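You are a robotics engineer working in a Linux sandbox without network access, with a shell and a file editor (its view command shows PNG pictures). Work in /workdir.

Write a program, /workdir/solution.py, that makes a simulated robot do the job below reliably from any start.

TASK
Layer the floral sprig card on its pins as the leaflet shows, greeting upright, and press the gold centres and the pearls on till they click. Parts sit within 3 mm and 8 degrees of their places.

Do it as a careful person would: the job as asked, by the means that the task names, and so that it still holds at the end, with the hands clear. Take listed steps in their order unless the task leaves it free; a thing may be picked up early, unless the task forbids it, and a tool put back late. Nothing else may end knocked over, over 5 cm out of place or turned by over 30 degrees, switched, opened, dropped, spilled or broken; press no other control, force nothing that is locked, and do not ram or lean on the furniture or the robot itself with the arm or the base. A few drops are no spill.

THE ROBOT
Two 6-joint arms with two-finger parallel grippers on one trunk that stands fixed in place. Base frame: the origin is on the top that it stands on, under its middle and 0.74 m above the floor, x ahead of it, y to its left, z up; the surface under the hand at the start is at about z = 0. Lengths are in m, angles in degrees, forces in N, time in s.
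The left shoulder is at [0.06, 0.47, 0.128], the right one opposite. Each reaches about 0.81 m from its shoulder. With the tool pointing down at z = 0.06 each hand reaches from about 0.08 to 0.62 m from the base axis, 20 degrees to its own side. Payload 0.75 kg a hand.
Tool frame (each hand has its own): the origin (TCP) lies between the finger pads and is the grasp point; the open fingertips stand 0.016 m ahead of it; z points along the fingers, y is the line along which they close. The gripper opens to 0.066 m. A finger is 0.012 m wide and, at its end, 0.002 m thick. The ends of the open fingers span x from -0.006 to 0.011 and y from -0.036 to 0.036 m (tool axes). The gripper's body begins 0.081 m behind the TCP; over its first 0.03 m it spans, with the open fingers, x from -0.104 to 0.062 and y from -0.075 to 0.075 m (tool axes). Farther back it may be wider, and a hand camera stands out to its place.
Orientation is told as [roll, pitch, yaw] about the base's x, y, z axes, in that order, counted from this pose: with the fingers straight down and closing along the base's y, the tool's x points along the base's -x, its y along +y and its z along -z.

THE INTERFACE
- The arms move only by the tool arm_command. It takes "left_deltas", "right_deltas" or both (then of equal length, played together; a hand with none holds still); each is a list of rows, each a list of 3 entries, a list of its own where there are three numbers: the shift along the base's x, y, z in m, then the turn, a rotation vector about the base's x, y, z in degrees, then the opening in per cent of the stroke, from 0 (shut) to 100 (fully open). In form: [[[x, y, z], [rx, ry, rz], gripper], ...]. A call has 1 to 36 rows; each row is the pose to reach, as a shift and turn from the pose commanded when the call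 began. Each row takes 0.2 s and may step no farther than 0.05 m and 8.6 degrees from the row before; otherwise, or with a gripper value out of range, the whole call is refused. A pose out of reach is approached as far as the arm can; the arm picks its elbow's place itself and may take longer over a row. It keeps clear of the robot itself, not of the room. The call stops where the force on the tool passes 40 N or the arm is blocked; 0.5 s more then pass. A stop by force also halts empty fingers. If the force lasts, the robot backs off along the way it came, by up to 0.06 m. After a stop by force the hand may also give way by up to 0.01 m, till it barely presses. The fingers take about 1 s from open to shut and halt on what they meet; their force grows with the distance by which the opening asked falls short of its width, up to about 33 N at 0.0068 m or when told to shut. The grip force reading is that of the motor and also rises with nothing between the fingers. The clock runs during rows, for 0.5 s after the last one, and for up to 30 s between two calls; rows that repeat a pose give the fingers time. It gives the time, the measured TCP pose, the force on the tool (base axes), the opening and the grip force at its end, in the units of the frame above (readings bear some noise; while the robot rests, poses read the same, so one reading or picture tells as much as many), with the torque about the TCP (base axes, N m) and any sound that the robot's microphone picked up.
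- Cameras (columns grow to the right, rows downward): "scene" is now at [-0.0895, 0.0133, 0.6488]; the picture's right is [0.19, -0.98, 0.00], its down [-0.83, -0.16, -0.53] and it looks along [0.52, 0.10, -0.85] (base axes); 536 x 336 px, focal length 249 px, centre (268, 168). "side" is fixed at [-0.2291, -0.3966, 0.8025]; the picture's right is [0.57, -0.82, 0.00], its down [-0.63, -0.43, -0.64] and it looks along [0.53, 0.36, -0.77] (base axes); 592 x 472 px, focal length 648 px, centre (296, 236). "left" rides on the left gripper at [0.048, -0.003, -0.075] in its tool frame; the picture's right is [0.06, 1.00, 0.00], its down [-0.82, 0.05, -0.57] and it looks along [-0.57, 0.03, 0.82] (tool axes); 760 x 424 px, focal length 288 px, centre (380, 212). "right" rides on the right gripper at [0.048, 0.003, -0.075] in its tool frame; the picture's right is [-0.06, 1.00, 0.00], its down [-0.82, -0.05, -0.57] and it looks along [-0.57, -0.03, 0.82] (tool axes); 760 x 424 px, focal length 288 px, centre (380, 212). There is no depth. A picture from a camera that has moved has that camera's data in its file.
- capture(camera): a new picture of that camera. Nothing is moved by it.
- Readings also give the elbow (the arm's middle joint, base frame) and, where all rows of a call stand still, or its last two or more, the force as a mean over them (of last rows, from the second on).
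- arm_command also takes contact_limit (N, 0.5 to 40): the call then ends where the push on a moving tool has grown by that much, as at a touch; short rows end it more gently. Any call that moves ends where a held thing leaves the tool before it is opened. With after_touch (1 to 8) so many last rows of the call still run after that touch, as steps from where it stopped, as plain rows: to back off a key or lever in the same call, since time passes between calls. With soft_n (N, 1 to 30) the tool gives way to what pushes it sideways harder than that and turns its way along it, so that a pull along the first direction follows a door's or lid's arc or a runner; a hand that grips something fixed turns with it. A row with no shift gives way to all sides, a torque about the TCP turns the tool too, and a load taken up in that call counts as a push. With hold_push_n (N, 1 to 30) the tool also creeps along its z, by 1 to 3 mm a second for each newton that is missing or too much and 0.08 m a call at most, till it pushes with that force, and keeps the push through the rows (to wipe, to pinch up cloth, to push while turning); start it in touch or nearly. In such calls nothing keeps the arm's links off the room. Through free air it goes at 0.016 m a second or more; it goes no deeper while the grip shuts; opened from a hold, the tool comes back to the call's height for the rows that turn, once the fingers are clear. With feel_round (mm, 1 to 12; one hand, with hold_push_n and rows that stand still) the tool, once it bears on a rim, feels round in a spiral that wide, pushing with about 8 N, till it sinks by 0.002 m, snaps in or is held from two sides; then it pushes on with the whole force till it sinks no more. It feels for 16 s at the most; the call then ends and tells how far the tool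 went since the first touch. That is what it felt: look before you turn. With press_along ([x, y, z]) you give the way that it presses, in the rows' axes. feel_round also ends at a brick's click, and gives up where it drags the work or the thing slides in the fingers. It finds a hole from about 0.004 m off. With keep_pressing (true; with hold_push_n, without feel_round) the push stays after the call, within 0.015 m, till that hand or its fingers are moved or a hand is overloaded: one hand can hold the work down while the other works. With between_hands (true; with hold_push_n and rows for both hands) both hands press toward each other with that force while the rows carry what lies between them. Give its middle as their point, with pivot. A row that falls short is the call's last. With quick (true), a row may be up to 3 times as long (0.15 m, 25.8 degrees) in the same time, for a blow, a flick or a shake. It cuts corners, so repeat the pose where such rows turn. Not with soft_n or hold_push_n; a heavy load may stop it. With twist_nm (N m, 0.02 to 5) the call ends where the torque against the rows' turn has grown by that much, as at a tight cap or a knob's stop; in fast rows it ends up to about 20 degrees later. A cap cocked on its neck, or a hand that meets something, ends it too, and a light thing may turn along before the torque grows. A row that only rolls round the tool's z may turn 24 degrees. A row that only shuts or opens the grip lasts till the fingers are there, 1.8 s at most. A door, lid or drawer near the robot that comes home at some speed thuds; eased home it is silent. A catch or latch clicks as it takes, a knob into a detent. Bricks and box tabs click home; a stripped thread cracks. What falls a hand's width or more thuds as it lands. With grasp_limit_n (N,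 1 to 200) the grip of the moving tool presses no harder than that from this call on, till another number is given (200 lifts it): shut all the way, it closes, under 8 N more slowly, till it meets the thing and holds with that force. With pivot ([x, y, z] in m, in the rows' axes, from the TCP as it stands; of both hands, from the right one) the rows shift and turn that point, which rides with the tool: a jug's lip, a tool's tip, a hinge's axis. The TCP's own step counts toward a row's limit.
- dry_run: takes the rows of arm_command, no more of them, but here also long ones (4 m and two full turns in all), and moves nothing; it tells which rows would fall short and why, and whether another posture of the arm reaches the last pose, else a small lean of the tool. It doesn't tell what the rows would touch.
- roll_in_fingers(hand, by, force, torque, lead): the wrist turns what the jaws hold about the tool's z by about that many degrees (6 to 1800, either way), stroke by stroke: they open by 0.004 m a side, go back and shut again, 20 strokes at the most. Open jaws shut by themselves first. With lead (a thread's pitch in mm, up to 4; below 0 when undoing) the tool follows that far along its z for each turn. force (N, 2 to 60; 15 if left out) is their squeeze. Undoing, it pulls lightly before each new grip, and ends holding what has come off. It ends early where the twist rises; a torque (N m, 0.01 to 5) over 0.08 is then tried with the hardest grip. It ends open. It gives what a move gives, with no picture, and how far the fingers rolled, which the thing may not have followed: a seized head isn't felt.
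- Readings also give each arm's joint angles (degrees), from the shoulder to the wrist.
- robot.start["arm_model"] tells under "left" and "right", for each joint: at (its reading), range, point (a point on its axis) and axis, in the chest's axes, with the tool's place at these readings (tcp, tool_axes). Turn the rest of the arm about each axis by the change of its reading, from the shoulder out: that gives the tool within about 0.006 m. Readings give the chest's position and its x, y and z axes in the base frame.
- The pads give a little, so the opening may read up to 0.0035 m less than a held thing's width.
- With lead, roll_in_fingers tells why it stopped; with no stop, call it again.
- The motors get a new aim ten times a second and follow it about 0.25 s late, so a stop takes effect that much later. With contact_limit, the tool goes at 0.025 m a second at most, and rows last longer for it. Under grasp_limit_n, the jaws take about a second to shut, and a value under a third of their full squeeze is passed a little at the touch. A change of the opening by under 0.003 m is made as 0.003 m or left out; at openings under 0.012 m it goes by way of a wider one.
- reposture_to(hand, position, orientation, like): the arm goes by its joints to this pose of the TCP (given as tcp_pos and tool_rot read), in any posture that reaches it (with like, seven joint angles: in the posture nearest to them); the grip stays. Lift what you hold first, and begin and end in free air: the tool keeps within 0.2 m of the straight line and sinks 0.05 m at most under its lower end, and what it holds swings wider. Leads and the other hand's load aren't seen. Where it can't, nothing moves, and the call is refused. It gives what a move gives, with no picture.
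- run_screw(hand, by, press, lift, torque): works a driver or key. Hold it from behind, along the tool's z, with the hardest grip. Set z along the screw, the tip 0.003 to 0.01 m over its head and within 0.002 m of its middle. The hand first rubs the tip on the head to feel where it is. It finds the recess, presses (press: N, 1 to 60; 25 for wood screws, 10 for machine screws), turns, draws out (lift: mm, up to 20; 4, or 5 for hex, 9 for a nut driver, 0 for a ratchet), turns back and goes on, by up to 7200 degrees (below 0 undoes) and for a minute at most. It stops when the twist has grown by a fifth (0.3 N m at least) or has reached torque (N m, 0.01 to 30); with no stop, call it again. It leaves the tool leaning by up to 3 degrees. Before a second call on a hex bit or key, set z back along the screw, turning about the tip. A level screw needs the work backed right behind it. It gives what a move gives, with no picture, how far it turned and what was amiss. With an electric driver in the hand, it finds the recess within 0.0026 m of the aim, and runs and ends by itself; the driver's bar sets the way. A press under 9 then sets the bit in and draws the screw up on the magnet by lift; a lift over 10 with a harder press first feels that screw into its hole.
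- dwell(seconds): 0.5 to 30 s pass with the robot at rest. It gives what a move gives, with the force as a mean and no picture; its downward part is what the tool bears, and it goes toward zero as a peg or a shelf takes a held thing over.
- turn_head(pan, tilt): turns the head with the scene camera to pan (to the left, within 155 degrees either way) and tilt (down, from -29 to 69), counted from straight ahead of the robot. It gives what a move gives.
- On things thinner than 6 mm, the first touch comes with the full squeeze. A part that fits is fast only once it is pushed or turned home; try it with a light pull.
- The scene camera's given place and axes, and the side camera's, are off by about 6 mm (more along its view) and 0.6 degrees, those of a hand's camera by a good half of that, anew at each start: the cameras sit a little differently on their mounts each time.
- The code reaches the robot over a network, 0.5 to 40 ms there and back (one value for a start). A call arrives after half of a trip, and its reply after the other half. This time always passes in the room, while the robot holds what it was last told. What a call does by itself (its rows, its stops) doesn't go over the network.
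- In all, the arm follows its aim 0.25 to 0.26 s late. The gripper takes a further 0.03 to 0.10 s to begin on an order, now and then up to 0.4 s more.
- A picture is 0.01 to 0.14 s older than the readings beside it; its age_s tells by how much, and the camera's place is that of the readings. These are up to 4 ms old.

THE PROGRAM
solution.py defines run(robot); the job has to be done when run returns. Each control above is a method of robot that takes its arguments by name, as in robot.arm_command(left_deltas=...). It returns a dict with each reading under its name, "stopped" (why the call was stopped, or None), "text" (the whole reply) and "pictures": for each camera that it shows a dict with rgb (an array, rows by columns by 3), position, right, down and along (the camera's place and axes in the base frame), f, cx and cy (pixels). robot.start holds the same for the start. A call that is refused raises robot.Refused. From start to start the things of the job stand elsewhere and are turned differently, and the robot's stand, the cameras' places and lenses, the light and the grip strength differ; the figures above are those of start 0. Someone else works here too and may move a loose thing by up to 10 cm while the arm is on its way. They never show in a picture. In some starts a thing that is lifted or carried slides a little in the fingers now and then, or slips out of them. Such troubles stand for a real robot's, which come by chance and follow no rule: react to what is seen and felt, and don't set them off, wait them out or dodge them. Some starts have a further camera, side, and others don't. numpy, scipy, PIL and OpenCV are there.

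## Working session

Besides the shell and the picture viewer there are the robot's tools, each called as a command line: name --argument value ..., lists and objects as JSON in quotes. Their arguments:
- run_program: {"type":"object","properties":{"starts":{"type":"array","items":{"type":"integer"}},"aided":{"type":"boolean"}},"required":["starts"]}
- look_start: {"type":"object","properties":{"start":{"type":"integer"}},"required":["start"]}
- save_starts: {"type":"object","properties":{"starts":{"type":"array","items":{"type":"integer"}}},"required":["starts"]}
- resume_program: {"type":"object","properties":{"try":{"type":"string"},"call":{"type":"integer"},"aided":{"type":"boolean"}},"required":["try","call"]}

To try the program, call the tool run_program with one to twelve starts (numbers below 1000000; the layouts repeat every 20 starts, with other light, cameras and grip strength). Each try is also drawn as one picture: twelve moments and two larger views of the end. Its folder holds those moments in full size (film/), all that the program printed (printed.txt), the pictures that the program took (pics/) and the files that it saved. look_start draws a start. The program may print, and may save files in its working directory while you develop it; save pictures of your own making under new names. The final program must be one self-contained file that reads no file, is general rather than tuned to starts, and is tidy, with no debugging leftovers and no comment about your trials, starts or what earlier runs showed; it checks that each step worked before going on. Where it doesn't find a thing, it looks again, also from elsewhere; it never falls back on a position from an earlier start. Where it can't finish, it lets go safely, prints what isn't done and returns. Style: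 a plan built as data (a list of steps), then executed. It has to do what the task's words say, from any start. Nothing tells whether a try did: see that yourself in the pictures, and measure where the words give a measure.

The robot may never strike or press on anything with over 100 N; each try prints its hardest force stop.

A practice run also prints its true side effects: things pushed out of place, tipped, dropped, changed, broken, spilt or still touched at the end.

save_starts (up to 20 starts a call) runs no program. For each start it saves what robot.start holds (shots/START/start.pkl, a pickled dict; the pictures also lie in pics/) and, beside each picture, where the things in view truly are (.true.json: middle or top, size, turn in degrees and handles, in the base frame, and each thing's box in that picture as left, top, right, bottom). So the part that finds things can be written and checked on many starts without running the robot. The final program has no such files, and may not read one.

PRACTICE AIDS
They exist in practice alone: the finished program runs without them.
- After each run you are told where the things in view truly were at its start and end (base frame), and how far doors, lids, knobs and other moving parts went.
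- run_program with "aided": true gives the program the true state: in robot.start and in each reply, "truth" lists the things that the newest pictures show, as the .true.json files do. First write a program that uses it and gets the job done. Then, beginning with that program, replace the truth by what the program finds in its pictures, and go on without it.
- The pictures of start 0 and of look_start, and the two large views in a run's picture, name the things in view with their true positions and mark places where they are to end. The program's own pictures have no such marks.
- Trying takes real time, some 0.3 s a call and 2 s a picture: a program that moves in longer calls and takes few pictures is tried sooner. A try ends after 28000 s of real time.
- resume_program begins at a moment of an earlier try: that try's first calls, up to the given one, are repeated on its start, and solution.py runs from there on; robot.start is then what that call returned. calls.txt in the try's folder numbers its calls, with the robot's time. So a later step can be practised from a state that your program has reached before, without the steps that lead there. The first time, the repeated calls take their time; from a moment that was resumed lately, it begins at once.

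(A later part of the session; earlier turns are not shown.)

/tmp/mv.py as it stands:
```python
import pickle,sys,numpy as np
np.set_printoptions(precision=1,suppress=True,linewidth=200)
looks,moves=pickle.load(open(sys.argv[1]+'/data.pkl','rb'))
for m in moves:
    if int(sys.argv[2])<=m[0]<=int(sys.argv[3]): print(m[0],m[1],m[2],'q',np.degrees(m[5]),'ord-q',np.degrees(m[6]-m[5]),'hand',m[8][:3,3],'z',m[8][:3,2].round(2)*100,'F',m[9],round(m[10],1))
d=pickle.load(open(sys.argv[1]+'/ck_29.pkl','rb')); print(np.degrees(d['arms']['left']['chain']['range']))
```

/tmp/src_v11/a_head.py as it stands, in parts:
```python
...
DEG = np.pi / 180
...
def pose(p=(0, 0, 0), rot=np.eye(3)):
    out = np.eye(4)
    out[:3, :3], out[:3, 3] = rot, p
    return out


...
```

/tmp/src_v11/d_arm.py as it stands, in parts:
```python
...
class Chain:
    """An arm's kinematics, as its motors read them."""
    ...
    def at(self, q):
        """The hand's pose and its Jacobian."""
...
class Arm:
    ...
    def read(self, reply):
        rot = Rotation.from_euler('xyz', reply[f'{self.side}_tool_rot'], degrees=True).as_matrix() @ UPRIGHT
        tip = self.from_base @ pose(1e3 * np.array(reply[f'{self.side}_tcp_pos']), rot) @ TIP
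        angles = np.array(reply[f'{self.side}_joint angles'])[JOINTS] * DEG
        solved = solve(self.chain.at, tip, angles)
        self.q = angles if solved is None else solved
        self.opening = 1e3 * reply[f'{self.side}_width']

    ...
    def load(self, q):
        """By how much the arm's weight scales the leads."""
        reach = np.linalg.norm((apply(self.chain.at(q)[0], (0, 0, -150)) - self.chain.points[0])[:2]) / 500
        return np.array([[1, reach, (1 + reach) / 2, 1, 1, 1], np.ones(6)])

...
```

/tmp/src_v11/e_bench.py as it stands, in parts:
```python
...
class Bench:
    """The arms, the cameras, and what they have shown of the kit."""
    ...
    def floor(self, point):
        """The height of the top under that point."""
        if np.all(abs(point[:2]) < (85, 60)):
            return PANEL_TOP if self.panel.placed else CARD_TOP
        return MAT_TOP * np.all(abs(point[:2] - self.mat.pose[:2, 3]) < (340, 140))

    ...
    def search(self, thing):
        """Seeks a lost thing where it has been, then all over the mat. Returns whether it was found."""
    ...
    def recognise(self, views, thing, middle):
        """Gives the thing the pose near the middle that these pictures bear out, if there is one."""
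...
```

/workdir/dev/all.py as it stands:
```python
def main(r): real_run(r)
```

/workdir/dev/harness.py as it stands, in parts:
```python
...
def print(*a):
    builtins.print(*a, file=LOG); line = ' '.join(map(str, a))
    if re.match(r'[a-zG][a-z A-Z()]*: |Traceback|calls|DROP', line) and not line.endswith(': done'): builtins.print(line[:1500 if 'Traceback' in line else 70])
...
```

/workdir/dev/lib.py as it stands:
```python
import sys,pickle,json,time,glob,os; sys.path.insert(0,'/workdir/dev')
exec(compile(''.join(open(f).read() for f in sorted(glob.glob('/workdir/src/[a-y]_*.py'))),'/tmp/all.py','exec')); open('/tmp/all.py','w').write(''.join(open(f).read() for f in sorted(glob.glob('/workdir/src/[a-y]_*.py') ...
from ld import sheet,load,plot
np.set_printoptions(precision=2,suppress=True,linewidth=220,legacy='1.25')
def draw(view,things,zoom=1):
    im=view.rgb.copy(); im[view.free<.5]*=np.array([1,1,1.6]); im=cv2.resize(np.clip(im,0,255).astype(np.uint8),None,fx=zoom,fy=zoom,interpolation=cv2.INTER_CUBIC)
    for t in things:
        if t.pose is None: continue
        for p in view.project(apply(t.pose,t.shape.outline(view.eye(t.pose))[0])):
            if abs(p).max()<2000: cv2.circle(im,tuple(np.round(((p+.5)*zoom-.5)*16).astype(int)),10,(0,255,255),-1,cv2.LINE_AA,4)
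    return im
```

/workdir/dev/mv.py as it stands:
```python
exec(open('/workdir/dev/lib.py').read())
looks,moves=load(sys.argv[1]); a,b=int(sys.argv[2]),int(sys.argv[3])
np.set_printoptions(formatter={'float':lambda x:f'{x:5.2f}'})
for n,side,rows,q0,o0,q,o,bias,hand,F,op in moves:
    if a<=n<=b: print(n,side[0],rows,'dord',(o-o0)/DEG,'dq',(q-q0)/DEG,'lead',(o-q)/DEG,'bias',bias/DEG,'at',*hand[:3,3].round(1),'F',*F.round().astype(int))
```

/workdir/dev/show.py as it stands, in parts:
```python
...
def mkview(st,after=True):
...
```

```bash
cd /workdir; python3 dev/show.py 061_start307 163 165 166 167 168 170 cols=2; python3 /tmp/mv.py runs/061_start307 663 692 | head -30
```

```text
664 left 15 q [ 49.1  41.2  53.3  -6.5  87.4 -59.1] ord-q [-0.2 -2.2  0.1 -0.1  0.1 -0.2] hand [-43.2 166.5  78.4] z [  -1.   -0. -100.] F [17.5 12.7 -1.3] 65.7
666 left 5 q [ 54.6  58.6  21.2  -6.2 102.  -53.7] ord-q [ 0.  -1.9  1.   0.1 -0.5  0.2] hand [ 22.7 150.3  74.8] z [   0.   -0. -100.] F [13.   9.5  1.5] 65.7
668 left 23 q [53.3 44.1 39.  -5.9 99.1 50.1] ord-q [-0.2 -2.4  0.4  0.1 -0.3  0.1] hand [ -7.7 134.8 129.7] z [   0.   -0. -100.] F [24.5 17.2  5.5] 65.7
670 left 15 q [ 12.5  -6.1 105.3  -6.6  82.6   9.6] ord-q [-0.2 -1.3  0.2 -0.1  0.3 -0.2] hand [-375.9  111.4  170.1] z [  -0.    0. -100.] F [ 3.5 11.   1.8] 65.7
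672 right 12 q [41.5 26.7 77.6  2.1 75.3 -5.7] ord-q [ 0.1 -0.7 -0.5 -0.   0.1 -0.2] hand [188.9 156.5  78.2] z [   0.   -0. -100.] F [ 10.5 -11.3  -1.4] 65.7
674 right 7 q [41.9 40.9 52.7  2.  86.  -5.2] ord-q [ 0.1 -0.  -1.6 -0.1  0.6 -0.1] hand [144.7 199.8  79.7] z [   0.   -0. -100.] F [ 13. -16.  -4.] 65.7
676 right 22 q [ 35.4  49.1  44.1  26.  101.3  49.2] ord-q [-3.3  1.5  1.4 -0.1 -0.1  0.6] hand [138.2 163.4  72.4] z [-17. -44. -88.] F [-9.7  1.6 24.9] 59.7
678 right 3 q [ 35.5  49.2  43.8  26.  101.6  49.9] ord-q [-0.2 -0.8  0.   0.1 -0.3 -0.8] hand [137.1 162.6  74.4] z [-17. -44. -88.] F [ 11.8 -15.3  -0.4] 30.4
679 right 7 q [36.2 47.  51.1 27.1 93.5 51.2] ord-q [-4.7  3.   2.1  0.3 -0.2  0.3] hand [125.4 158.3  56.8] z [-22. -41. -89.] F [-10.9  -4.5  35.2] 25.5
682 right 7 q [35.4 47.2 50.3 27.7 97.3 52. ] ord-q [-4.1  1.3  0.3 -0.6 -0.   1.2] hand [136.1 154.1  62.4] z [-20. -45. -87.] F [-9.6 -1.  19.7] 59.7
684 right 3 q [35.5 47.2 50.6 27.5 97.  52.2] ord-q [-0.4 -0.4 -0.4  0.2  0.2 -0.2] hand [136.1 153.5  61.4] z [-19. -45. -87.] F [  7.1 -10.3   0.1] 33.4
687 right 36 q [ 39.1  20.2  95.4  17.8  42.9 -77.2] ord-q [ 0.  -1.9  0.2  0.2 -0.4 -0. ] hand [153.8 170.9  60.8] z [-37.  16. -91.] F [-9.6 11.1 -3. ] 59.7
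688 right 21 q [  25.3   43.4   67.7   45.7   86.8 -147.7] ord-q [-0.1 -0.4 -0.1  0.4 -0.2  0.1] hand [163.8 175.2  44.3] z [-52. -50. -69.] F [-2.1  4.1  4.4] 59.7
691 right 29 q [ 40.3  27.2  77.3   2.2  75.4 -37.1] ord-q [ 0.  -0.1 -1.2  0.1  0.4  0.2] hand [196.6 165.1  76.2] z [   1.   -0. -100.] F [  8.5 -11.2  -1.7] 65.7
[[-175.  175.]
 [-104.   70.]
 [   2.  178.]
 [-175.  175.]
 [-105.  126.]
 [-175.  175.]]
```

View /workdir/v/s.png

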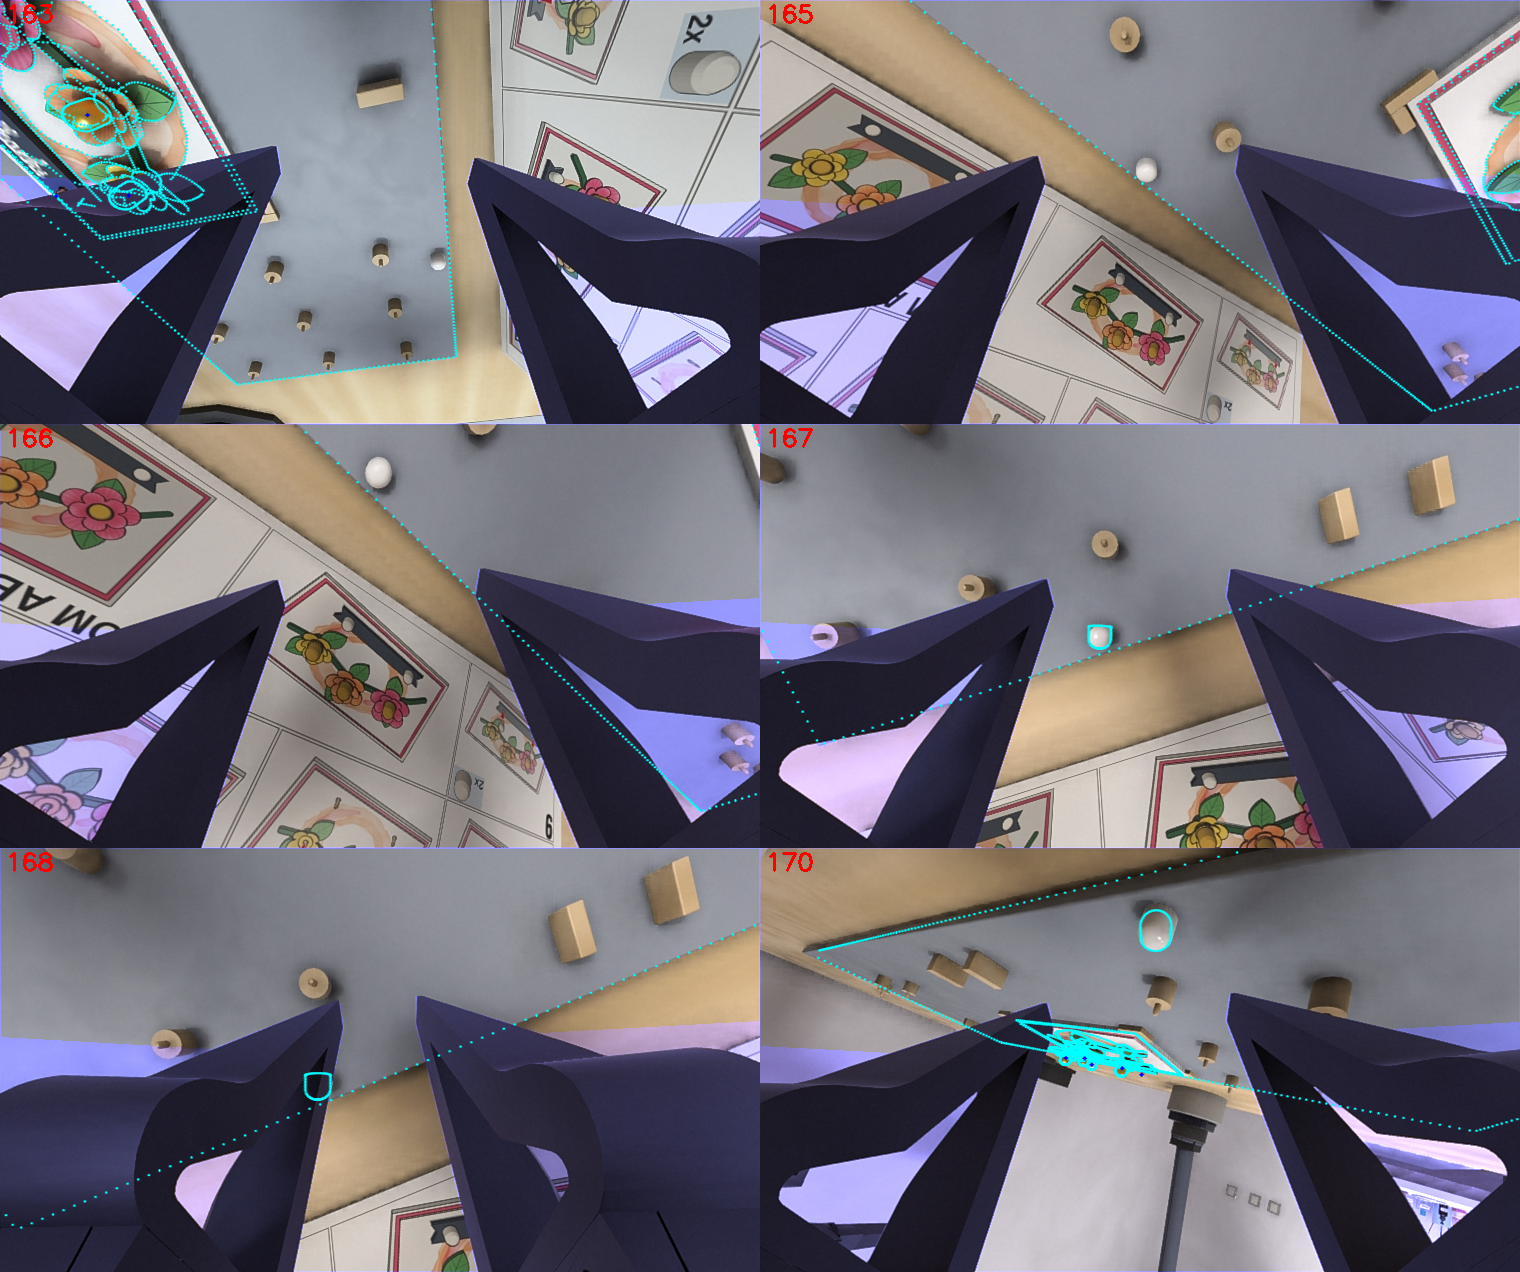

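```bash
cd /workdir; ls dev; grep -ln "recognise" dev/*; sed -n '/^def likely_poses/,/^def [a-z]*_[a-z]*(/p;/^def fit_all/,/^$/p' src/c_vision.py | head -120
```

```text
a7.py
all.py
an1.py
an2.py
an3.py
an4.py
an5.py
an6.py
ba.pkl
ba.py
ba2.pkl
ba2.py
base0.py
body.py
build.sh
capfit.py
capfit2.py
col.py
col2.py
col3.py
crops.py
drift.py
drop.py
fake.py
fing.py
g1.py
g2.py
g3.py
g4.py
g5.py
g6.py
harness.py
id1.py
id2.py
idle.py
kin.py
lay.py
ld.py
lf.py
lib.py
lint.py
m1.py
m2.py
m3.py
m4.py
mv.py
off.py
p1.py
p2.py
p3.py
p4.py
p5.py
pearl.py
pins.py
rect.py
res.py
res.sh
resany.py
rl.py
rl0.py
show.py
slides.py
sm.sh
sq.py
sq2.py
sq3.py
sq4.py
sq5.py
t2.py
t3.py
t4.py
t5.py
t6.py
t7.py
t_gold.py
t_gold2.py
t_gr.py
t_grey.py
t_grey2.py
t_loc.py
t_mask.py
t_off.py
t_pan.py
t_scene.py
t_survey.py
vis0.py
dev/t_loc.py
def fit_all(views, thing, pixels):
    """Fits one thing to several pictures. Returns the least share of its outline that one of them shows."""
    doubt = thing.doubt
    for reach in reaches_for(pixels):
        thing.doubt = doubt
        matches = [align(view, [thing], spread(0, 0, 0, 0), np.zeros(3), [reach])[2][thing] for view in views]
    wholes = [len(view.outline(thing.shape, thing.pose)[0]) for view in views]
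    return min(match.hits / max(match.shown, 0.8 * whole) for match, whole in zip(matches, wholes))

def likely_poses(views, thing, middle, others, leaning):
    """The poses near the middle, up to 21 mm above it, in which the thing best suits the pictures."""
    if thing.shape.radius > 40:
        spots = [spot(view, thing, middle, 60, middle[2] + rise + 8 * leaning, others)[1] for view in views for rise in (0, 12)]
        return [where for where in spots if where is not None]
    across = np.arange(-36, 37, 2 if leaning else 1.5)
    shifts, found = np.array(list(product(across, across, np.arange(0, 22, 3.5)))), []
    for twin in (other for other in others if other.shape is thing.shape):
        shifts = shifts[np.linalg.norm((middle + shifts - twin.pose[:3, 3])[:, :2], axis=1) > 9]
    for rest in thing.shape.rests(leaning):
        where = pose(middle) @ rest
        shares = sum(view.rim_shares(thing, where, shifts) for view in views)
        found.append((shares.max(), pose(shifts[shares.argmax()]) @ where))
    return [where for _, where in sorted(found, key=lambda pair: -pair[0])[:8]]


def evidence(colour, seen, free):
    """How much each point of a top view has that colour."""
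    strength = np.hypot(seen[..., 0], seen[..., 1])
    if colour in HUES:
        return hue_match(colour, seen) * ramp(strength + 0.08, *HUES[colour][2:])
    plain = (strength < 0.08) & (free > 0)
    level = np.median(seen[plain, 2]) if plain.any() else 0
    plain = np.float32(plain & (abs(seen[..., 2] - level) < 0.2))
    level += cv2.GaussianBlur(plain * (seen[..., 2] - level), (0, 0), 15) / (cv2.GaussianBlur(plain, (0, 0), 15) + 0.01)
    if colour == 'pearl':
        return ramp(seen @ [1, -1, 0], 0.01, 0.09) * ramp(strength, 0.21, 0.14) * ramp(seen[..., 2] - level, -0.5, -0.2)
    if colour == 'white':
        return ramp(seen[..., 2] - level, 0.02, 0.25) * ramp(strength, 0.28, 0.15)
    return ramp(seen[..., 2] - level, -0.15, -0.5) * ramp(seen[..., 1] - seen[..., 0], -0.05, 0.08)


def coloured(view, thing):
    """How much of the thing's area in the picture has its colour."""
    inside = np.zeros_like(view.free)
    fill(inside, view.cover(thing.shape, thing.pose))
    inside *= view.free
    return np.sum(evidence(thing.colour, view.colours, view.free) * inside) / (inside.sum() + 1)


def spot(view, thing, middle, radius, height, others=(), yaw=0, play=np.pi):
    """Seeks the thing lying level within the radius of that middle. Returns a score (0 to 1) and its pose."""
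    size = thing.shape.radius
    cell = max(0.5, size / 40, np.max(radius) / 220)
    level, pad = height + 0.7 * thing.shape.top, int((size + 12) / cell)
    half = np.int32(np.broadcast_to(radius, 2) / cell)
    grid = np.stack(np.meshgrid(*(np.arange(-h - pad, h + pad + 1) for h in half)), -1) * cell + middle[:2]
    px = view.project(at_height(grid.reshape(-1, 2), level)).reshape(grid.shape)
    taken = np.zeros_like(view.free)
    for other in others:
        fill(taken, view.cover(other.shape, other.pose))
    free, vacant = sample(view.free, px), 1 - sample(cv2.dilate(taken, np.ones((3, 3))), px)
    shows = np.float32(evidence(thing.colour, sample(view.colours, px), free * vacant) * free * vacant)
    unprinted = np.hypot(*np.mgrid[-pad:pad + 1, -pad:pad + 1]) * cell >= thing.shape.printed
    band = cv2.getStructuringElement(cv2.MORPH_ELLIPSE, (2 * int(max(4 / cell, 2)) + 1,) * 2)
    play, best = min(play, thing.shape.period / 2), (0, None)
    for turned in np.arange(-play, play, min(3 / size, 0.12)):
        where = pose([*middle[:2], height], turn(z=yaw + turned))
        inside = np.zeros((2 * pad + 1,) * 2, np.float32)
        fill(inside, (view.on_level(view.cover(thing.shape, where), level) - where[:3, 3])[:, :2] / cell + pad)
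        own, around = inside * unprinted, cv2.dilate(inside, band) - inside
        scores = cv2.matchTemplate(shows, own / own.sum() - 0.8 * around / around.sum(), cv2.TM_CCORR)
        _, score, _, place = cv2.minMaxLoc(scores)
        if score > best[0]:
            best = (score, nudged(where, np.r_[(place - half) * cell, 0, 0, 0, 0]))
    return best


def ink_skew(view, thing):
```

```bash
cd /workdir; cat dev/t_loc.py; cat dev/lib.py | head -60
```

```text
exec(open('/workdir/dev/show.py').read().split("if __name__")[0])
import re
from multiprocessing import Pool
_fa=fit_all; SH=[]
def fit_all(v,t,p):
    s=_fa(v,t,p); SH.append(s); return s
def one(a):
    run,k,line=a; looks,_=load(run); cv2.setNumThreads(1)
    name,place=looks[k]['locate']; views=[mkview(looks[j])[0] for j in (k-1,k)]; T=mkview(looks[k])[1]
    b=Bench.__new__(Bench); b.things={n:t for n,t in T.items() if n!='ring'}; b.card,b.mat,b.panel=T['card'],T['mat'],T['panel']; b.arms={}; b.rough=set()
    t=T[name]; t.pose=None; t0=time.process_time(); SH.clear()
    ok=b.recognise(views,t,np.array([*place,b.floor(np.array(place))]))
    tr=eval(re.search(r'truth (\[.*\]) cpu',line)[1]); tr=min(tr,key=lambda x:np.hypot(*(np.array(x[0][:2])-(t.pose[:2,3] if ok else place))))
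    return f"{run[-2:]} {k} {name} {np.round(place)} was {' True ' in line} now {ok} best {max(SH,default=0):.2f} n {len(SH)} "+(f"{t.pose[:3,3].round(1)} tilt {np.arccos(t.pose[2,2])/DEG:.0f} yaw {heading(t.pose)/DEG:.0f}" if ok else '')+f" | {tr[:3]} cpu {time.process_time()-t0:.0f}"
jobs=[]
for d in sorted(glob.glob('/workdir/runs/'+sys.argv[1]+'*')):
    run=os.path.basename(d); L=open(d+'/log.txt').read().split('\n'); seen=set()
    for i,l in enumerate(L):
        if l.startswith('   locate'):
            j=i-1
            while not L[j].startswith('  look'): j-=1
            k=int(L[j].split()[1])
            if k not in seen: seen.add(k); jobs.append((run,k,l))
with Pool(min(8,os.cpu_count())) as p:
    for r in p.imap(one,jobs): print(r)
import sys,pickle,json,time,glob,os; sys.path.insert(0,'/workdir/dev')
exec(compile(''.join(open(f).read() for f in sorted(glob.glob('/workdir/src/[a-y]_*.py'))),'/tmp/all.py','exec')); open('/tmp/all.py','w').write(''.join(open(f).read() for f in sorted(glob.glob('/workdir/src/[a-y]_*.py'))))
from ld import sheet,load,plot
np.set_printoptions(precision=2,suppress=True,linewidth=220,legacy='1.25')
def draw(view,things,zoom=1):
    im=view.rgb.copy(); im[view.free<.5]*=np.array([1,1,1.6]); im=cv2.resize(np.clip(im,0,255).astype(np.uint8),None,fx=zoom,fy=zoom,interpolation=cv2.INTER_CUBIC)
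    for t in things:
        if t.pose is None: continue
        for p in view.project(apply(t.pose,t.shape.outline(view.eye(t.pose))[0])):
            if abs(p).max()<2000: cv2.circle(im,tuple(np.round(((p+.5)*zoom-.5)*16).astype(int)),10,(0,255,255),-1,cv2.LINE_AA,4)
    return im
```

```bash
cd /workdir; cat > dev/t_top.py <<'E'
exec(open('/workdir/dev/show.py').read().split("if __name__")[0])
import re
from multiprocessing import Pool
_fa=fit_all; SH=[]
def fit_all(v,t,p):
    sl=t.slack; s=_fa(v,t,p); SH.append((s-np.dot(sl,(0.025,0.012)),s,t.pose[2,2],t.pose[2,3],tuple(sl))); return s
def one(a):
    run,k,line=a; looks,_=load(run); cv2.setNumThreads(1)
    try:
        name,place=looks[k]['locate']; views=[mkview(looks[j])[0] for j in (k-1,k)]; T=mkview(looks[k])[1]
    except Exception as e: return f'{run} {k} ERR {e!r}'
    b=Bench.__new__(Bench); b.things={n:t for n,t in T.items() if n!='ring'}; b.card,b.mat,b.panel=T['card'],T['mat'],T['panel']; b.arms={}; b.rough=set()
    t=T[name]; t.pose=None; SH.clear()
    ok=b.recognise(views,t,np.array([*place,b.floor(np.array(place))]))
    tr=eval(re.search(r'truth (\[.*\]) cpu',line)[1]); tr=min(tr,key=lambda x:np.hypot(*(np.array(x[0][:2])-(t.pose[:2,3] if ok else place))),default=[])
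    f=lambda L: '-' if not L else '%.2f/%.2f z%.1f %s'%(*max(L)[:2],max(L)[3],np.array(max(L)[4]))
    return f"{run} {k} {name} {ok} "+(f"{t.pose[:3,3].round(1)} tilt {np.arccos(t.pose[2,2])/DEG:.0f}" if ok else '')+f" | up {f([s for s in SH if s[2]>.8])} | top {f([s for s in SH if s[2]<=.8])} | {tr[:3]}"
jobs=[]
for d in sorted(sum((glob.glob('/workdir/runs/'+a+'*') for a in sys.argv[1:]),[])):
    if not os.path.exists(d+'/log.txt'): continue
    run=os.path.basename(d); L=open(d+'/log.txt').read().split('\n'); seen=set()
    for i,l in enumerate(L):
        if l.startswith(('   locate pearl','   locate centre')) and '] True' in l[:45]:
            j=i-1
            while not L[j].startswith('  look'): j-=1
            k=int(L[j].split()[1])
            if k not in seen: seen.add(k); jobs.append((run,k,l))
with Pool(min(8,os.cpu_count())) as p:
    for r in p.imap(one,jobs): print(r)
E
nproc; time python3 dev/t_top.py 03 04 05 061 2>&1 | cut -c1-200
```

```text
2
030_start38 134 centre 3 True [ 81.1 179.8   8.9] tilt 0 | up 1.00/1.00 z8.9 [0.1 0.1] | top 0.64/0.65 z15.3 [0.1 0.1] | ([81.0, 179.0, 16.0], 39.0, 0)
030_start39 140 centre 3 True [126.9  98.2   9. ] tilt 0 | up 1.00/1.00 z9.0 [0.1 0.1] | top 0.60/0.62 z16.5 [1.  0.1] | ([127.0, 98.0, 16.0], 194.0, 0)
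030_start42 148 pearl 2 False  | up 0.41/0.47 z8.8 [1 3] | top 0.56/0.62 z14.3 [1 3] | ([250.0, 89.0, 15.0], 98.0, 0)
030_start44 143 pearl 2 False  | up 0.35/0.41 z9.8 [1 3] | top 0.52/0.58 z15.5 [1 3] | ([33.0, 99.0, 15.0], -80.0, 0)
030_start44 151 pearl 2 False  | up 0.69/0.75 z10.5 [1 3] | top 0.73/0.79 z16.7 [1 3] | ([32.0, 100.0, 15.0], -80.0, 0)
030_start44 154 pearl 2 False  | up 0.69/0.75 z11.1 [1 3] | top 0.69/0.75 z17.6 [1 3] | ([32.0, 100.0, 15.0], -80.0, 0)
030_start44 157 pearl 2 False  | up 0.72/0.78 z11.7 [1 3] | top 0.71/0.74 z18.1 [1.  0.1] | ([32.0, 100.0, 15.0], -80.0, 0)
030_start45 145 centre 3 True [-49.3 105.1   8.9] tilt 0 | up 0.98/0.99 z8.9 [0.1 0.1] | top 0.68/0.68 z15.3 [0.1 0.1] | ([-49.0, 105.0, 16.0], 2.0, 0)
030_start45 158 centre 3 True [129.   12.7   9. ] tilt 0 | up 1.00/1.00 z9.0 [0.1 0.1] | top 0.67/0.67 z15.4 [0.1 0.1] | ([130.0, 12.0, 16.0], 2.0, 0)
030_start47 145 pearl 2 False  | up 0.94/1.00 z9.5 [1 3] | top 0.77/0.83 z10.7 [1 3] | ([129.0, 170.0, 15.0], 250.0, 0)
030_start47 151 pearl 2 True [110.3 128.5  14.6] tilt 83 | up - | top 0.92/0.98 z14.6 [1 3] | ([107.0, 124.0, 15.0], -39.0, 90)
038_start49 182 pearl 1 True [137.9  -1.1  10.5] tilt 0 | up 0.97/1.00 z10.5 [1.  0.1] | top 0.68/0.74 z11.5 [1 3] | ([138.0, -2.0, 15.0], -8.0, 0)
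038_start52 105 centre 2 True [-173.7  144.2    9. ] tilt 0 | up 0.98/0.99 z9.0 [0.1 0.1] | top 0.66/0.66 z15.4 [0.1 0.1] | ([-173.0, 143.0, 16.0], 265.0, 0)
052_start37 108 centre 1 True [-171.5  133.2    9.1] tilt 0 | up 0.97/0.97 z9.1 [0.1 0.1] | top 0.64/0.67 z17.1 [1.  0.1] | []
052_start49 124 centre 2 True [-101.   159.1    9.1] tilt 0 | up 0.94/0.95 z9.1 [0.1 0.1] | top 0.60/0.66 z16.0 [1 3] | []
052_start58 153 pearl 2 True [ 77.4 129.7   9.3] tilt 0 | up 1.00/1.00 z9.3 [0.1 0.1] | top 0.73/0.74 z14.9 [0.1 0.1] | []
052_start60 152 pearl 2 True [ 95.2 102.8   9.2] tilt 0 | up 1.00/1.00 z9.2 [0.1 0.1] | top 0.68/0.70 z12.0 [1.  0.1] | []
052_start65 118 centre 2 True [-110.8  143.6   10.2] tilt 6 | up 0.58/0.64 z10.2 [1 3] | top 0.55/0.61 z13.1 [1 3] | []
052_start68 110 centre 3 True [56.5 94.2  9. ] tilt 0 | up 1.00/1.00 z9.0 [0.1 0.1] | top 0.62/0.65 z16.7 [1.  0.1] | []
052_start68 157 pearl 2 True [135.5 179.7   9.2] tilt 0 | up 1.00/1.00 z9.2 [0.1 0.1] | top 0.68/0.70 z11.5 [1.  0.1] | []
055_start71 166 pearl 2 True [146.8 103.4   9.2] tilt 0 | up 1.00/1.00 z9.2 [0.1 0.1] | top 0.67/0.69 z12.0 [1.  0.1] | []
055_start72 156 centre 3 True [-102.4  172.    10.7] tilt 0 | up 0.97/1.00 z10.7 [1.  0.1] | top 0.57/0.60 z18.5 [1.  0.1] | []
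055_start72 191 centre 1 True [-38.4 103.7   9.1] tilt 0 | up 0.98/0.99 z9.1 [0.1 0.1] | top 0.66/0.68 z16.3 [1.  0.1] | []
055_start72 218 centre 1 True [ 38.4 104.9   9.1] tilt 0 | up 1.00/1.00 z9.1 [0.1 0.1] | top 0.62/0.65 z16.7 [1.  0.1] | []
055_start72 239 centre 1 True [-37.6 103.9   9.3] tilt 2 | up 0.91/0.97 z9.3 [1 3] | top 0.62/0.65 z16.4 [1.  0.1] | []
055_start72 262 centre 1 True [ 39.5 105.1   9. ] tilt 0 | up 1.00/1.00 z9.0 [0.1 0.1] | top 0.60/0.62 z16.5 [1.  0.1] | []
055_start73 190 pearl 2 True [169.9 178.4  10.5] tilt 0 | up 0.97/1.00 z10.5 [1.  0.1] | top 0.64/0.66 z15.5 [1.  0.1] | []
055_start74 115 centre 3 True [202.8 114.4   9. ] tilt 0 | up 1.00/1.00 z9.0 [0.1 0.1] | top 0.61/0.64 z16.5 [1.  0.1] | []
055_start75 207 pearl 1 True [-34.2 -30.3  21.7] tilt 0 | up 0.76/0.79 z21.7 [1.  0.1] | top 0.72/0.75 z23.7 [1.  0.1] | []
055_start75 218 pearl 2 True [ 81.4 127.1  10.3] tilt 0 | up 0.97/1.00 z10.3 [1.  0.1] | top 0.69/0.75 z11.7 [1 3] | []
055_start77 154 centre 3 True [ 75.7 170.9   9. ] tilt 0 | up 1.00/1.00 z9.0 [0.1 0.1] | top 0.64/0.65 z15.4 [0.1 0.1] | []
055_start77 209 pearl 1 True [-146.7  150.1   10.2] tilt 0 | up 0.83/0.86 z10.2 [1.  0.1] | top 0.69/0.71 z15.5 [1.  0.1] | []
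061_start302 176 pearl 2 True [224.9 177.3  10.8] tilt 0 | up 0.97/1.00 z10.8 [1.  0.1] | top 0.69/0.69 z14.9 [0.1 0.1] | []
061_start303 146 pearl 2 True [ 50.5 176.6  10.2] tilt 3 | up 0.94/1.00 z10.1 [1 3] | top 0.67/0.68 z14.9 [0.1 0.1] | []
061_start304 128 centre 1 True [-148.9   83.7    9. ] tilt 0 | up 0.98/0.99 z9.0 [0.1 0.1] | top 0.64/0.65 z15.3 [0.1 0.1] | []
061_start306 142 pearl 2 True [ 38.5 117.5   9.1] tilt 0 | up 1.00/1.00 z9.1 [0.1 0.1] | top 0.69/0.71 z14.9 [1.  0.1] | []
061_start307 166 pearl 1 True [161.9 174.1  17.5] tilt 90 | up 0.60/0.66 z12.3 [1 3] | top 0.70/0.73 z17.5 [1.  0.1] | []
061_start307 172 pearl 1 True [162.4 179.7   8.9] tilt 0 | up 1.00/1.00 z8.9 [0.1 0.1] | top 0.72/0.73 z14.8 [0.1 0.1] | []
061_start308 124 centre 2 True [-190.   144.4    9. ] tilt 0 | up 0.98/0.99 z9.0 [0.1 0.1] | top 0.63/0.66 z16.1 [1.  0.1] | []
061_start309 146 pearl 2 True [168.4 176.3  11. ] tilt 0 | up 0.97/1.00 z11.0 [1.  0.1] | top 0.70/0.73 z16.6 [1.  0.1] | []
061_start313 150 pearl 2 True [169.3 178.5   9.1] tilt 0 | up 0.98/0.98 z9.1 [0.1 0.1] | top 0.64/0.70 z10.9 [1 3] | []
real	3m9.404s
user	6m1.308s
sys	0m12.290s
```

```bash
cd /workdir; sed -n '/^class View/,/^def likely_poses/p' src/c_vision.py; cat dev/show.py | head -40
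```

```text
class View:
    """One picture, with the pose of its camera as far as it is known."""

    def __init__(self, picture, grey, camera):
        self.rgb = np.float32(picture['rgb'])
        self.colours = log_colour(cv2.GaussianBlur(self.rgb, (0, 0), 0.7)) - grey
        self.camera, self.matches = camera, defaultdict(Match)
        self.focal, self.centre = picture['f'], np.array([picture['cx'], picture['cy']]) - 0.5
        self.free = np.pad(np.ones(np.subtract(self.rgb.shape[:2], 2), np.float32), 1)

    def balance(self, points):
        """Makes the colour that most of these points have the grey one. Returns the change."""
        px = self.project(points)[None]
        seen = sample(self.colours, px)[sample(self.free, px) > 0.5]
        change = np.median(seen, axis=0) if len(seen) > 40 else np.zeros(3, np.float32)
        self.colours -= change
        return change

    def project(self, points):
        local = apply(inverse(self.camera), points)
        return self.centre + self.focal * local[:, :2] / np.maximum(local[:, 2:], 5)

    def plan(self, where, xs, ys):
        """The colours on a grid in the level plane of that pose, and where they are in plain view."""
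        grid = np.stack(np.meshgrid(xs, ys), -1)
        px = self.project(apply(where, at_height(grid.reshape(-1, 2), 0))).reshape(grid.shape)
        return sample(self.colours, px), sample(self.free, px)

    def on_level(self, px, z):
        """Where the rays through these pixels meet the height z."""
        rays = at_height((np.atleast_2d(px) - self.centre) / self.focal, 1) @ self.camera[:3, :3].T
        return self.camera[:3, 3] + rays * (z - self.camera[2, 3]) / np.minimum(rays[:, 2:], -0.02)

    def eye(self, where):
        return apply(inverse(where), self.camera[:3, 3])

    def cover(self, shape, where):
        return self.project(apply(where, shape.cover(self.eye(where))))

    def share(self, thing):
        """How much of the thing's outline is in plain view."""
        return sample(self.free, self.cover(thing.shape, thing.pose)[None]).mean()

    def without(self, things):
        """This view with the things blanked out."""
        view = copy(self)
        view.free = self.free.copy()
        for thing in things:
            fill(view.free, self.cover(thing.shape, thing.pose), 0)
        return view

    def distance(self, thing):
        return np.linalg.norm((thing.pose - self.camera)[:3, 3])

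    def hide_fingers(self, hand, opening):
        rows, columns = self.free.shape
        for side in Fingers(max(opening - 0.6, 0)).sides:
            knee, *tip, back = self.project(apply(hand, side))
            outward = np.sign(knee[0] - tip[0][0])
            knee = knee + 0.6 * (knee - tip[0])
            border = knee + [outward * columns, -40]
            far = back + 8 * (back - tip[-1])
            fill(self.free, np.array([border, knee, *tip, far, [border[0], 9 * rows]]), 0)

    def find_edges(self, px, normals, colour, reach, free):
        """For each pixel, how far along its normal the colour ends, and whether it does."""
        steps = np.arange(-reach - 3, reach + 4)
        lines = px[:, None] + steps[None, :, None] * normals[:, None]
        seen, clear = sample(self.colours, lines), sample(free, lines)

        def shifted(values, k):
            return values[:, 3 + k:len(steps) - 3 + k]

        score = np.minimum(np.minimum(shifted(clear, -3), shifted(clear, 3)), shifted(clear, 0))
        for k in (2, 3):
            score = np.minimum(score, rim_match(colour, shifted(seen, -k), shifted(seen, k)))
        slope = np.linalg.norm(shifted(seen, 1) - shifted(seen, -1), axis=-1)
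        score = score * (0.3 + 0.7 * slope / (np.max(slope * (score > 0.3), axis=1, keepdims=True) + 1e-6))
        best = np.argmax(score * (1 - 0.5 * abs(steps[3:-3]) / (reach + 1)), axis=1)
        found = score[np.arange(len(best)), best] > 0.25
        offsets = steps[3:-3][best].astype(float)
        for _ in range(2):
            profile = sample(self.rgb, px[:, None] + (offsets[:, None] + np.linspace(-3, 3, 13))[..., None] * normals[:, None])
            outside = profile[:, -2:].mean(1)
            jump = profile[:, :2].mean(1) - outside
            key = jump - 0.6 * jump.mean(1, keepdims=True) * (colour in (*HUES, 'ink', 'pearl'))
            share = np.einsum('nkc,nc->nk', profile - outside[:, None], key) / (np.sum(jump * key, 1)[:, None] + 1e-6)
            offsets += np.clip(0.5 * np.clip(share[:, 1:-1], -0.3, 1.3).sum(1) - 2.75, -1.5, 1.5)
        return offsets, found & (np.linalg.norm(jump, axis=1) > 15)

    def outline(self, shape, where):
        """Points of a shape's outline, with their pixels and the outward normals there."""
        points, ways = shape.outline(self.eye(where))
        px = self.project(apply(where, points))
        return points, px, unit(self.project(apply(where, points + 0.1 * ways)) - px) @ [[0, 1], [-1, 0]]

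    def rim_shares(self, thing, where, shifts):
        """For each shift of that pose, how much of the thing's outline would lie on rims of its colour."""
        points, _, normals = self.outline(thing.shape, where)
        some = np.linspace(0, len(points), 35, endpoint=False).astype(int)
        px = self.project((shifts[:, None] + apply(where, points[some])).reshape(-1, 3)).reshape(len(shifts), -1, 2)
        sides = (sample(self.colours, px + side * normals[some]) for side in (-2.5, 2.5))
        return np.mean(rim_match(thing.colour, *sides) * sample(self.free, px), axis=1)

    def trace(self, thing, reach, free):
        """Points of the thing's outline that show, each with the pixel and normal of the edge found there."""
        points, px, normals = self.outline(thing.shape, thing.pose)
        depth = apply(inverse(self.camera) @ thing.pose, points)[:, 2]
        shown = (sample(free, px[None])[0] > 0.5) & (depth > 20)
        points, px, normals = points[shown], px[shown], normals[shown]
        if not shown.any():
            return points, px, px, 0
        offsets, found = self.find_edges(px, normals, thing.colour, reach, free)
        return points[found], (px + offsets[:, None] * normals)[found], normals[found], shown.sum()

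    def misfit(self, where, points, px, normals):
        """Pixels from the outline to its edges, and their change with a shift of each point."""
        world = apply(where, points)
        local = apply(inverse(self.camera), world)
        slopes = np.c_[normals, -np.sum(normals * local[:, :2], 1) / local[:, 2]] * self.focal / local[:, 2:]
        return np.sum((px - self.project(world)) * normals, 1), slopes @ self.camera[:3, :3].T, world


@dataclass
class Match:
    """How well a thing's outline lies on the edges of a picture."""
    shown: int = 0
    hits: int = 0

    def good(self, share=0.5, least=12):
        return self.hits >= max(least, share * self.shown)


def reaches_for(pixels):
    """How far to look for edges in each round of a fit."""
    return [reach for reach in (40, 28, 20, 14, 10, 7, 5, 3, 3) if reach <= max(pixels, 5)]


def align(view, things, camera_doubt, pivot, reaches):
    """Fits the camera and the things to the picture, each as far as its doubt allows.

    The camera's doubt is that of a twist about the pivot. Returns the twist
    that was made, the doubt that is left of it, and each thing's match.
    """
    mount = inverse(pose(pivot)) @ view.camera
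    priors = [pose(pivot)] + [thing.pose for thing in things]
    weights = [np.linalg.inv(d + 1e-12 * np.eye(6)) for d in [camera_doubt] + [thing.doubt for thing in things]]
    twists = np.zeros((len(priors), 6))
    matches = {thing: Match() for thing in things}
    for reach in reaches:
        free, traces = view.free.copy(), {}
        for thing in sorted(things, key=lambda t: -t.summit):
            traces[thing] = view.trace(thing, reach, free)
            fill(free, view.cover(thing.shape, thing.pose), 0)
        scale = max(0.45, (reach - 1.5) / 3.5)
        for _ in range(3):
            normal, pull = np.zeros((twists.size, twists.size)), np.zeros(twists.size)
            for k, weight in enumerate(weights):
                normal[6 * k:6 * k + 6, 6 * k:6 * k + 6] = weight
                pull[6 * k:6 * k + 6] = -weight @ twists[k]
            for k, thing in enumerate(things, 1):
                errors, slopes, world = view.misfit(thing.pose, *traces[thing][:3])
                halo = thing.shape.halo
                uneven = errors - np.clip(np.median(errors) if len(errors) else 0, -halo, halo)
                matches[thing] = Match(traces[thing][3], int(np.sum(abs(uneven) < 1.0)))
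                rows = np.c_[-slopes, -np.cross(world - pivot - twists[0, :3], slopes),
                             slopes, np.cross(world - thing.pose[:3, 3], slopes)]
                trust = 0.4 / (scale ** 2 + uneven ** 2)
                weighted = trust[:, None] * (rows - trust @ rows * halo ** 2 / (1 + halo ** 2 * trust.sum()))
                index = np.r_[:6, 6 * k:6 * k + 6]
                normal[np.ix_(index, index)] += rows.T @ weighted
                pull[index] += errors @ weighted
            doubts = np.linalg.inv(normal)
            twists += (doubts @ pull).reshape(-1, 6)
            view.camera = nudged(priors[0], twists[0]) @ mount
            for k, thing in enumerate(things, 1):
                thing.pose = nudged(priors[k], twists[k])
    for k, thing in enumerate(things, 1):
        thing.doubt = doubts[6 * k:6 * k + 6, 6 * k:6 * k + 6]
    return twists[0], doubts[:6, :6], matches


def fit(view, thing, pixels):
    """Fits one thing to a picture whose camera is known, from so many pixels away. Returns its match."""
    return align(view, [thing], spread(0, 0, 0, 0), np.zeros(3), reaches_for(pixels))[2][thing]


def fit_all(views, thing, pixels):
    """Fits one thing to several pictures. Returns the least share of its outline that one of them shows."""
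    doubt = thing.doubt
    for reach in reaches_for(pixels):
        thing.doubt = doubt
        matches = [align(view, [thing], spread(0, 0, 0, 0), np.zeros(3), [reach])[2][thing] for view in views]
    wholes = [len(view.outline(thing.shape, thing.pose)[0]) for view in views]
    return min(match.hits / max(match.shown, 0.8 * whole) for match, whole in zip(matches, wholes))


def likely_poses(views, thing, middle, others, leaning):
exec(open('/workdir/dev/lib.py').read())
def mkview(st,after=True):
    pic={**st['pic'],'rgb':cv2.imdecode(st['pic']['rgb'],1)}
    hand=st['after'] if after else st['hand']
    v=View(pic,st['grey'],hand@st['mount']); v.hide_fingers(hand,st['opening'])
    v.balance(BARE_MAT); T=kit()
    for n,t in T.items():
        if n in st['things']:
            t.pose=st['things_after'][n] if after else st['things'][n][0]; t.doubt=st['things'][n][1]; t.placed=st['things'][n][2]
    if st['held']: T[st['held']].pose=hand@(st['grip_after'] if after else st['grip'])
    if st['held']: t=T[st['held']]; t.shape=t.shape.gripped(unit(st['grip_after'][1,:3]*[1,1,0]),st.get('squash',1))
    if st.get('ring'): T['ring']=Thing('ring','ink',Ink(*st['ring'][0]),PANEL_TOP,*st['ring'][1:])
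    for side,(h,held,grip,w) in st.get('other_after',{}).items():
        if side!=st['side'] and held: T[held].pose=h@grip
    return v,T
if __name__=='__main__':
    looks,moves=load(sys.argv[1]); ims=[]
    opts=dict(a.split('=') for a in sys.argv[2:] if '=' in a); z=float(opts.get('z',1)); crop=eval(opts.get('crop','None'))
    for k in [int(a) for a in sys.argv[2:] if '=' not in a]:
        v,T=mkview(looks[k])
        if opts.get('raw'): v.free[:]=1; T={}
        im=draw(v,T.values(),z)
        if not opts.get('raw'):
            for p in PINS.values():
                px=v.project(np.array([p]))[0]
                if abs(px).max()<2000: cv2.circle(im,tuple(np.round(((px+.5)*z-.5)*16).astype(int)),24,(0,0,255),-1,cv2.LINE_AA,4)
        if crop: im=im[int(crop[1]*z):int(crop[3]*z),int(crop[0]*z):int(crop[2]*z)].copy()
        cv2.putText(im,str(k),(5,22),0,.8,(255,0,0),2); ims.append(im)
    sheet(ims,'s',int(opts.get('cols',2)),rot=False)
```

```bash
cd /workdir; cat > /tmp/lag.py <<'E'
exec(open('/workdir/dev/lib.py').read())
out=[]
for d in sorted(glob.glob('/workdir/runs/052_*')+glob.glob('/workdir/runs/061_*')+glob.glob('/workdir/runs/055_*')):
    looks,moves=pickle.load(open(d+'/data.pkl','rb')); ck=pickle.load(open(d+'/ck_29.pkl','rb')) if os.path.exists(d+'/ck_29.pkl') else pickle.load(open(sorted(glob.glob(d+'/ck_*'))[0],'rb'))
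    C={}
    for s,x in ck['arms'].items(): c=C[s]=Chain.__new__(Chain); vars(c).update(x['chain'])
    for m in moves:
        if m[2]>5:
            g=np.linalg.norm((C[m[1]].at(m[6]-m[7])[0]-C[m[1]].at(m[5])[0])[:3,3]); out.append((g,os.path.basename(d),m[0],m[2],m[8][:3,3].round(),m[9].round()))
out.sort(key=lambda x:-x[0]); print(len(out),np.percentile([o[0] for o in out],[50,90,99,99.9]))
for o in out[:25]: print('%.1f'%o[0],*o[1:])
E
python3 /tmp/lag.py
```

```text
2475 [ 5.38 10.5  13.73 31.83]
62.6 061_start307 679 7 [125. 158.  57.] [-11.  -4.  35.]
44.2 061_start307 682 7 [136. 154.  62.] [-10.  -1.  20.]
43.4 061_start307 676 22 [138. 163.  72.] [-10.   2.  25.]
19.0 055_start75 50 6 [-174.  -10.  117.] [-4.  0. -7.]
18.7 061_start307 46 6 [-175.  -11.  116.] [-3.  1. -7.]
18.4 061_start302 49 6 [-176.  -10.  122.] [-2. -0. -7.]
18.2 061_start304 50 6 [-172.  -11.  115.] [-5.  0. -8.]
17.6 052_start65 47 6 [-173.  -10.  113.] [-2.  0. -8.]
16.5 061_start303 47 6 [-174.   -9.  112.] [-3.  1. -8.]
16.3 061_start305 46 6 [-173.  -10.  116.] [-3.  2. -6.]
15.9 052_start61 46 6 [-174.   -8.  115.] [-3.  2. -8.]
15.7 055_start70 46 6 [-173.   -8.  116.] [-2.  1. -7.]
15.3 055_start73 49 6 [-173.   -9.  115.] [-2.  1. -7.]
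14.7 055_start71 47 6 [-173.  -11.  114.] [ 0.  1. -7.]
14.4 061_start306 46 6 [-175.   -9.  117.] [-2. -0. -8.]
14.3 061_start309 46 6 [-172.   -9.  115.] [-2.  2. -7.]
14.3 052_start58 46 6 [-173.  -11.  116.] [-2.  2. -8.]
14.2 052_start63 47 6 [-173.   -7.  115.] [-3.  1. -7.]
14.1 061_start300 48 6 [-173.   -9.  116.] [-2.  1. -6.]
14.1 052_start60 47 6 [-175.   -8.  115.] [-3.  2. -5.]
14.0 052_start53 46 6 [-172.  -10.  117.] [-2.  1. -7.]
14.0 061_start313 47 6 [-174.   -8.  116.] [-5.  3. -6.]
14.0 061_start310 47 6 [-174.   -9.  118.] [-6.  3. -6.]
14.0 052_start61 3 11 [400. 349. 178.] [0. 1. 5.]
13.7 052_start49 1 19 [-400.  350.  182.] [ 2. 10.  3.]
```

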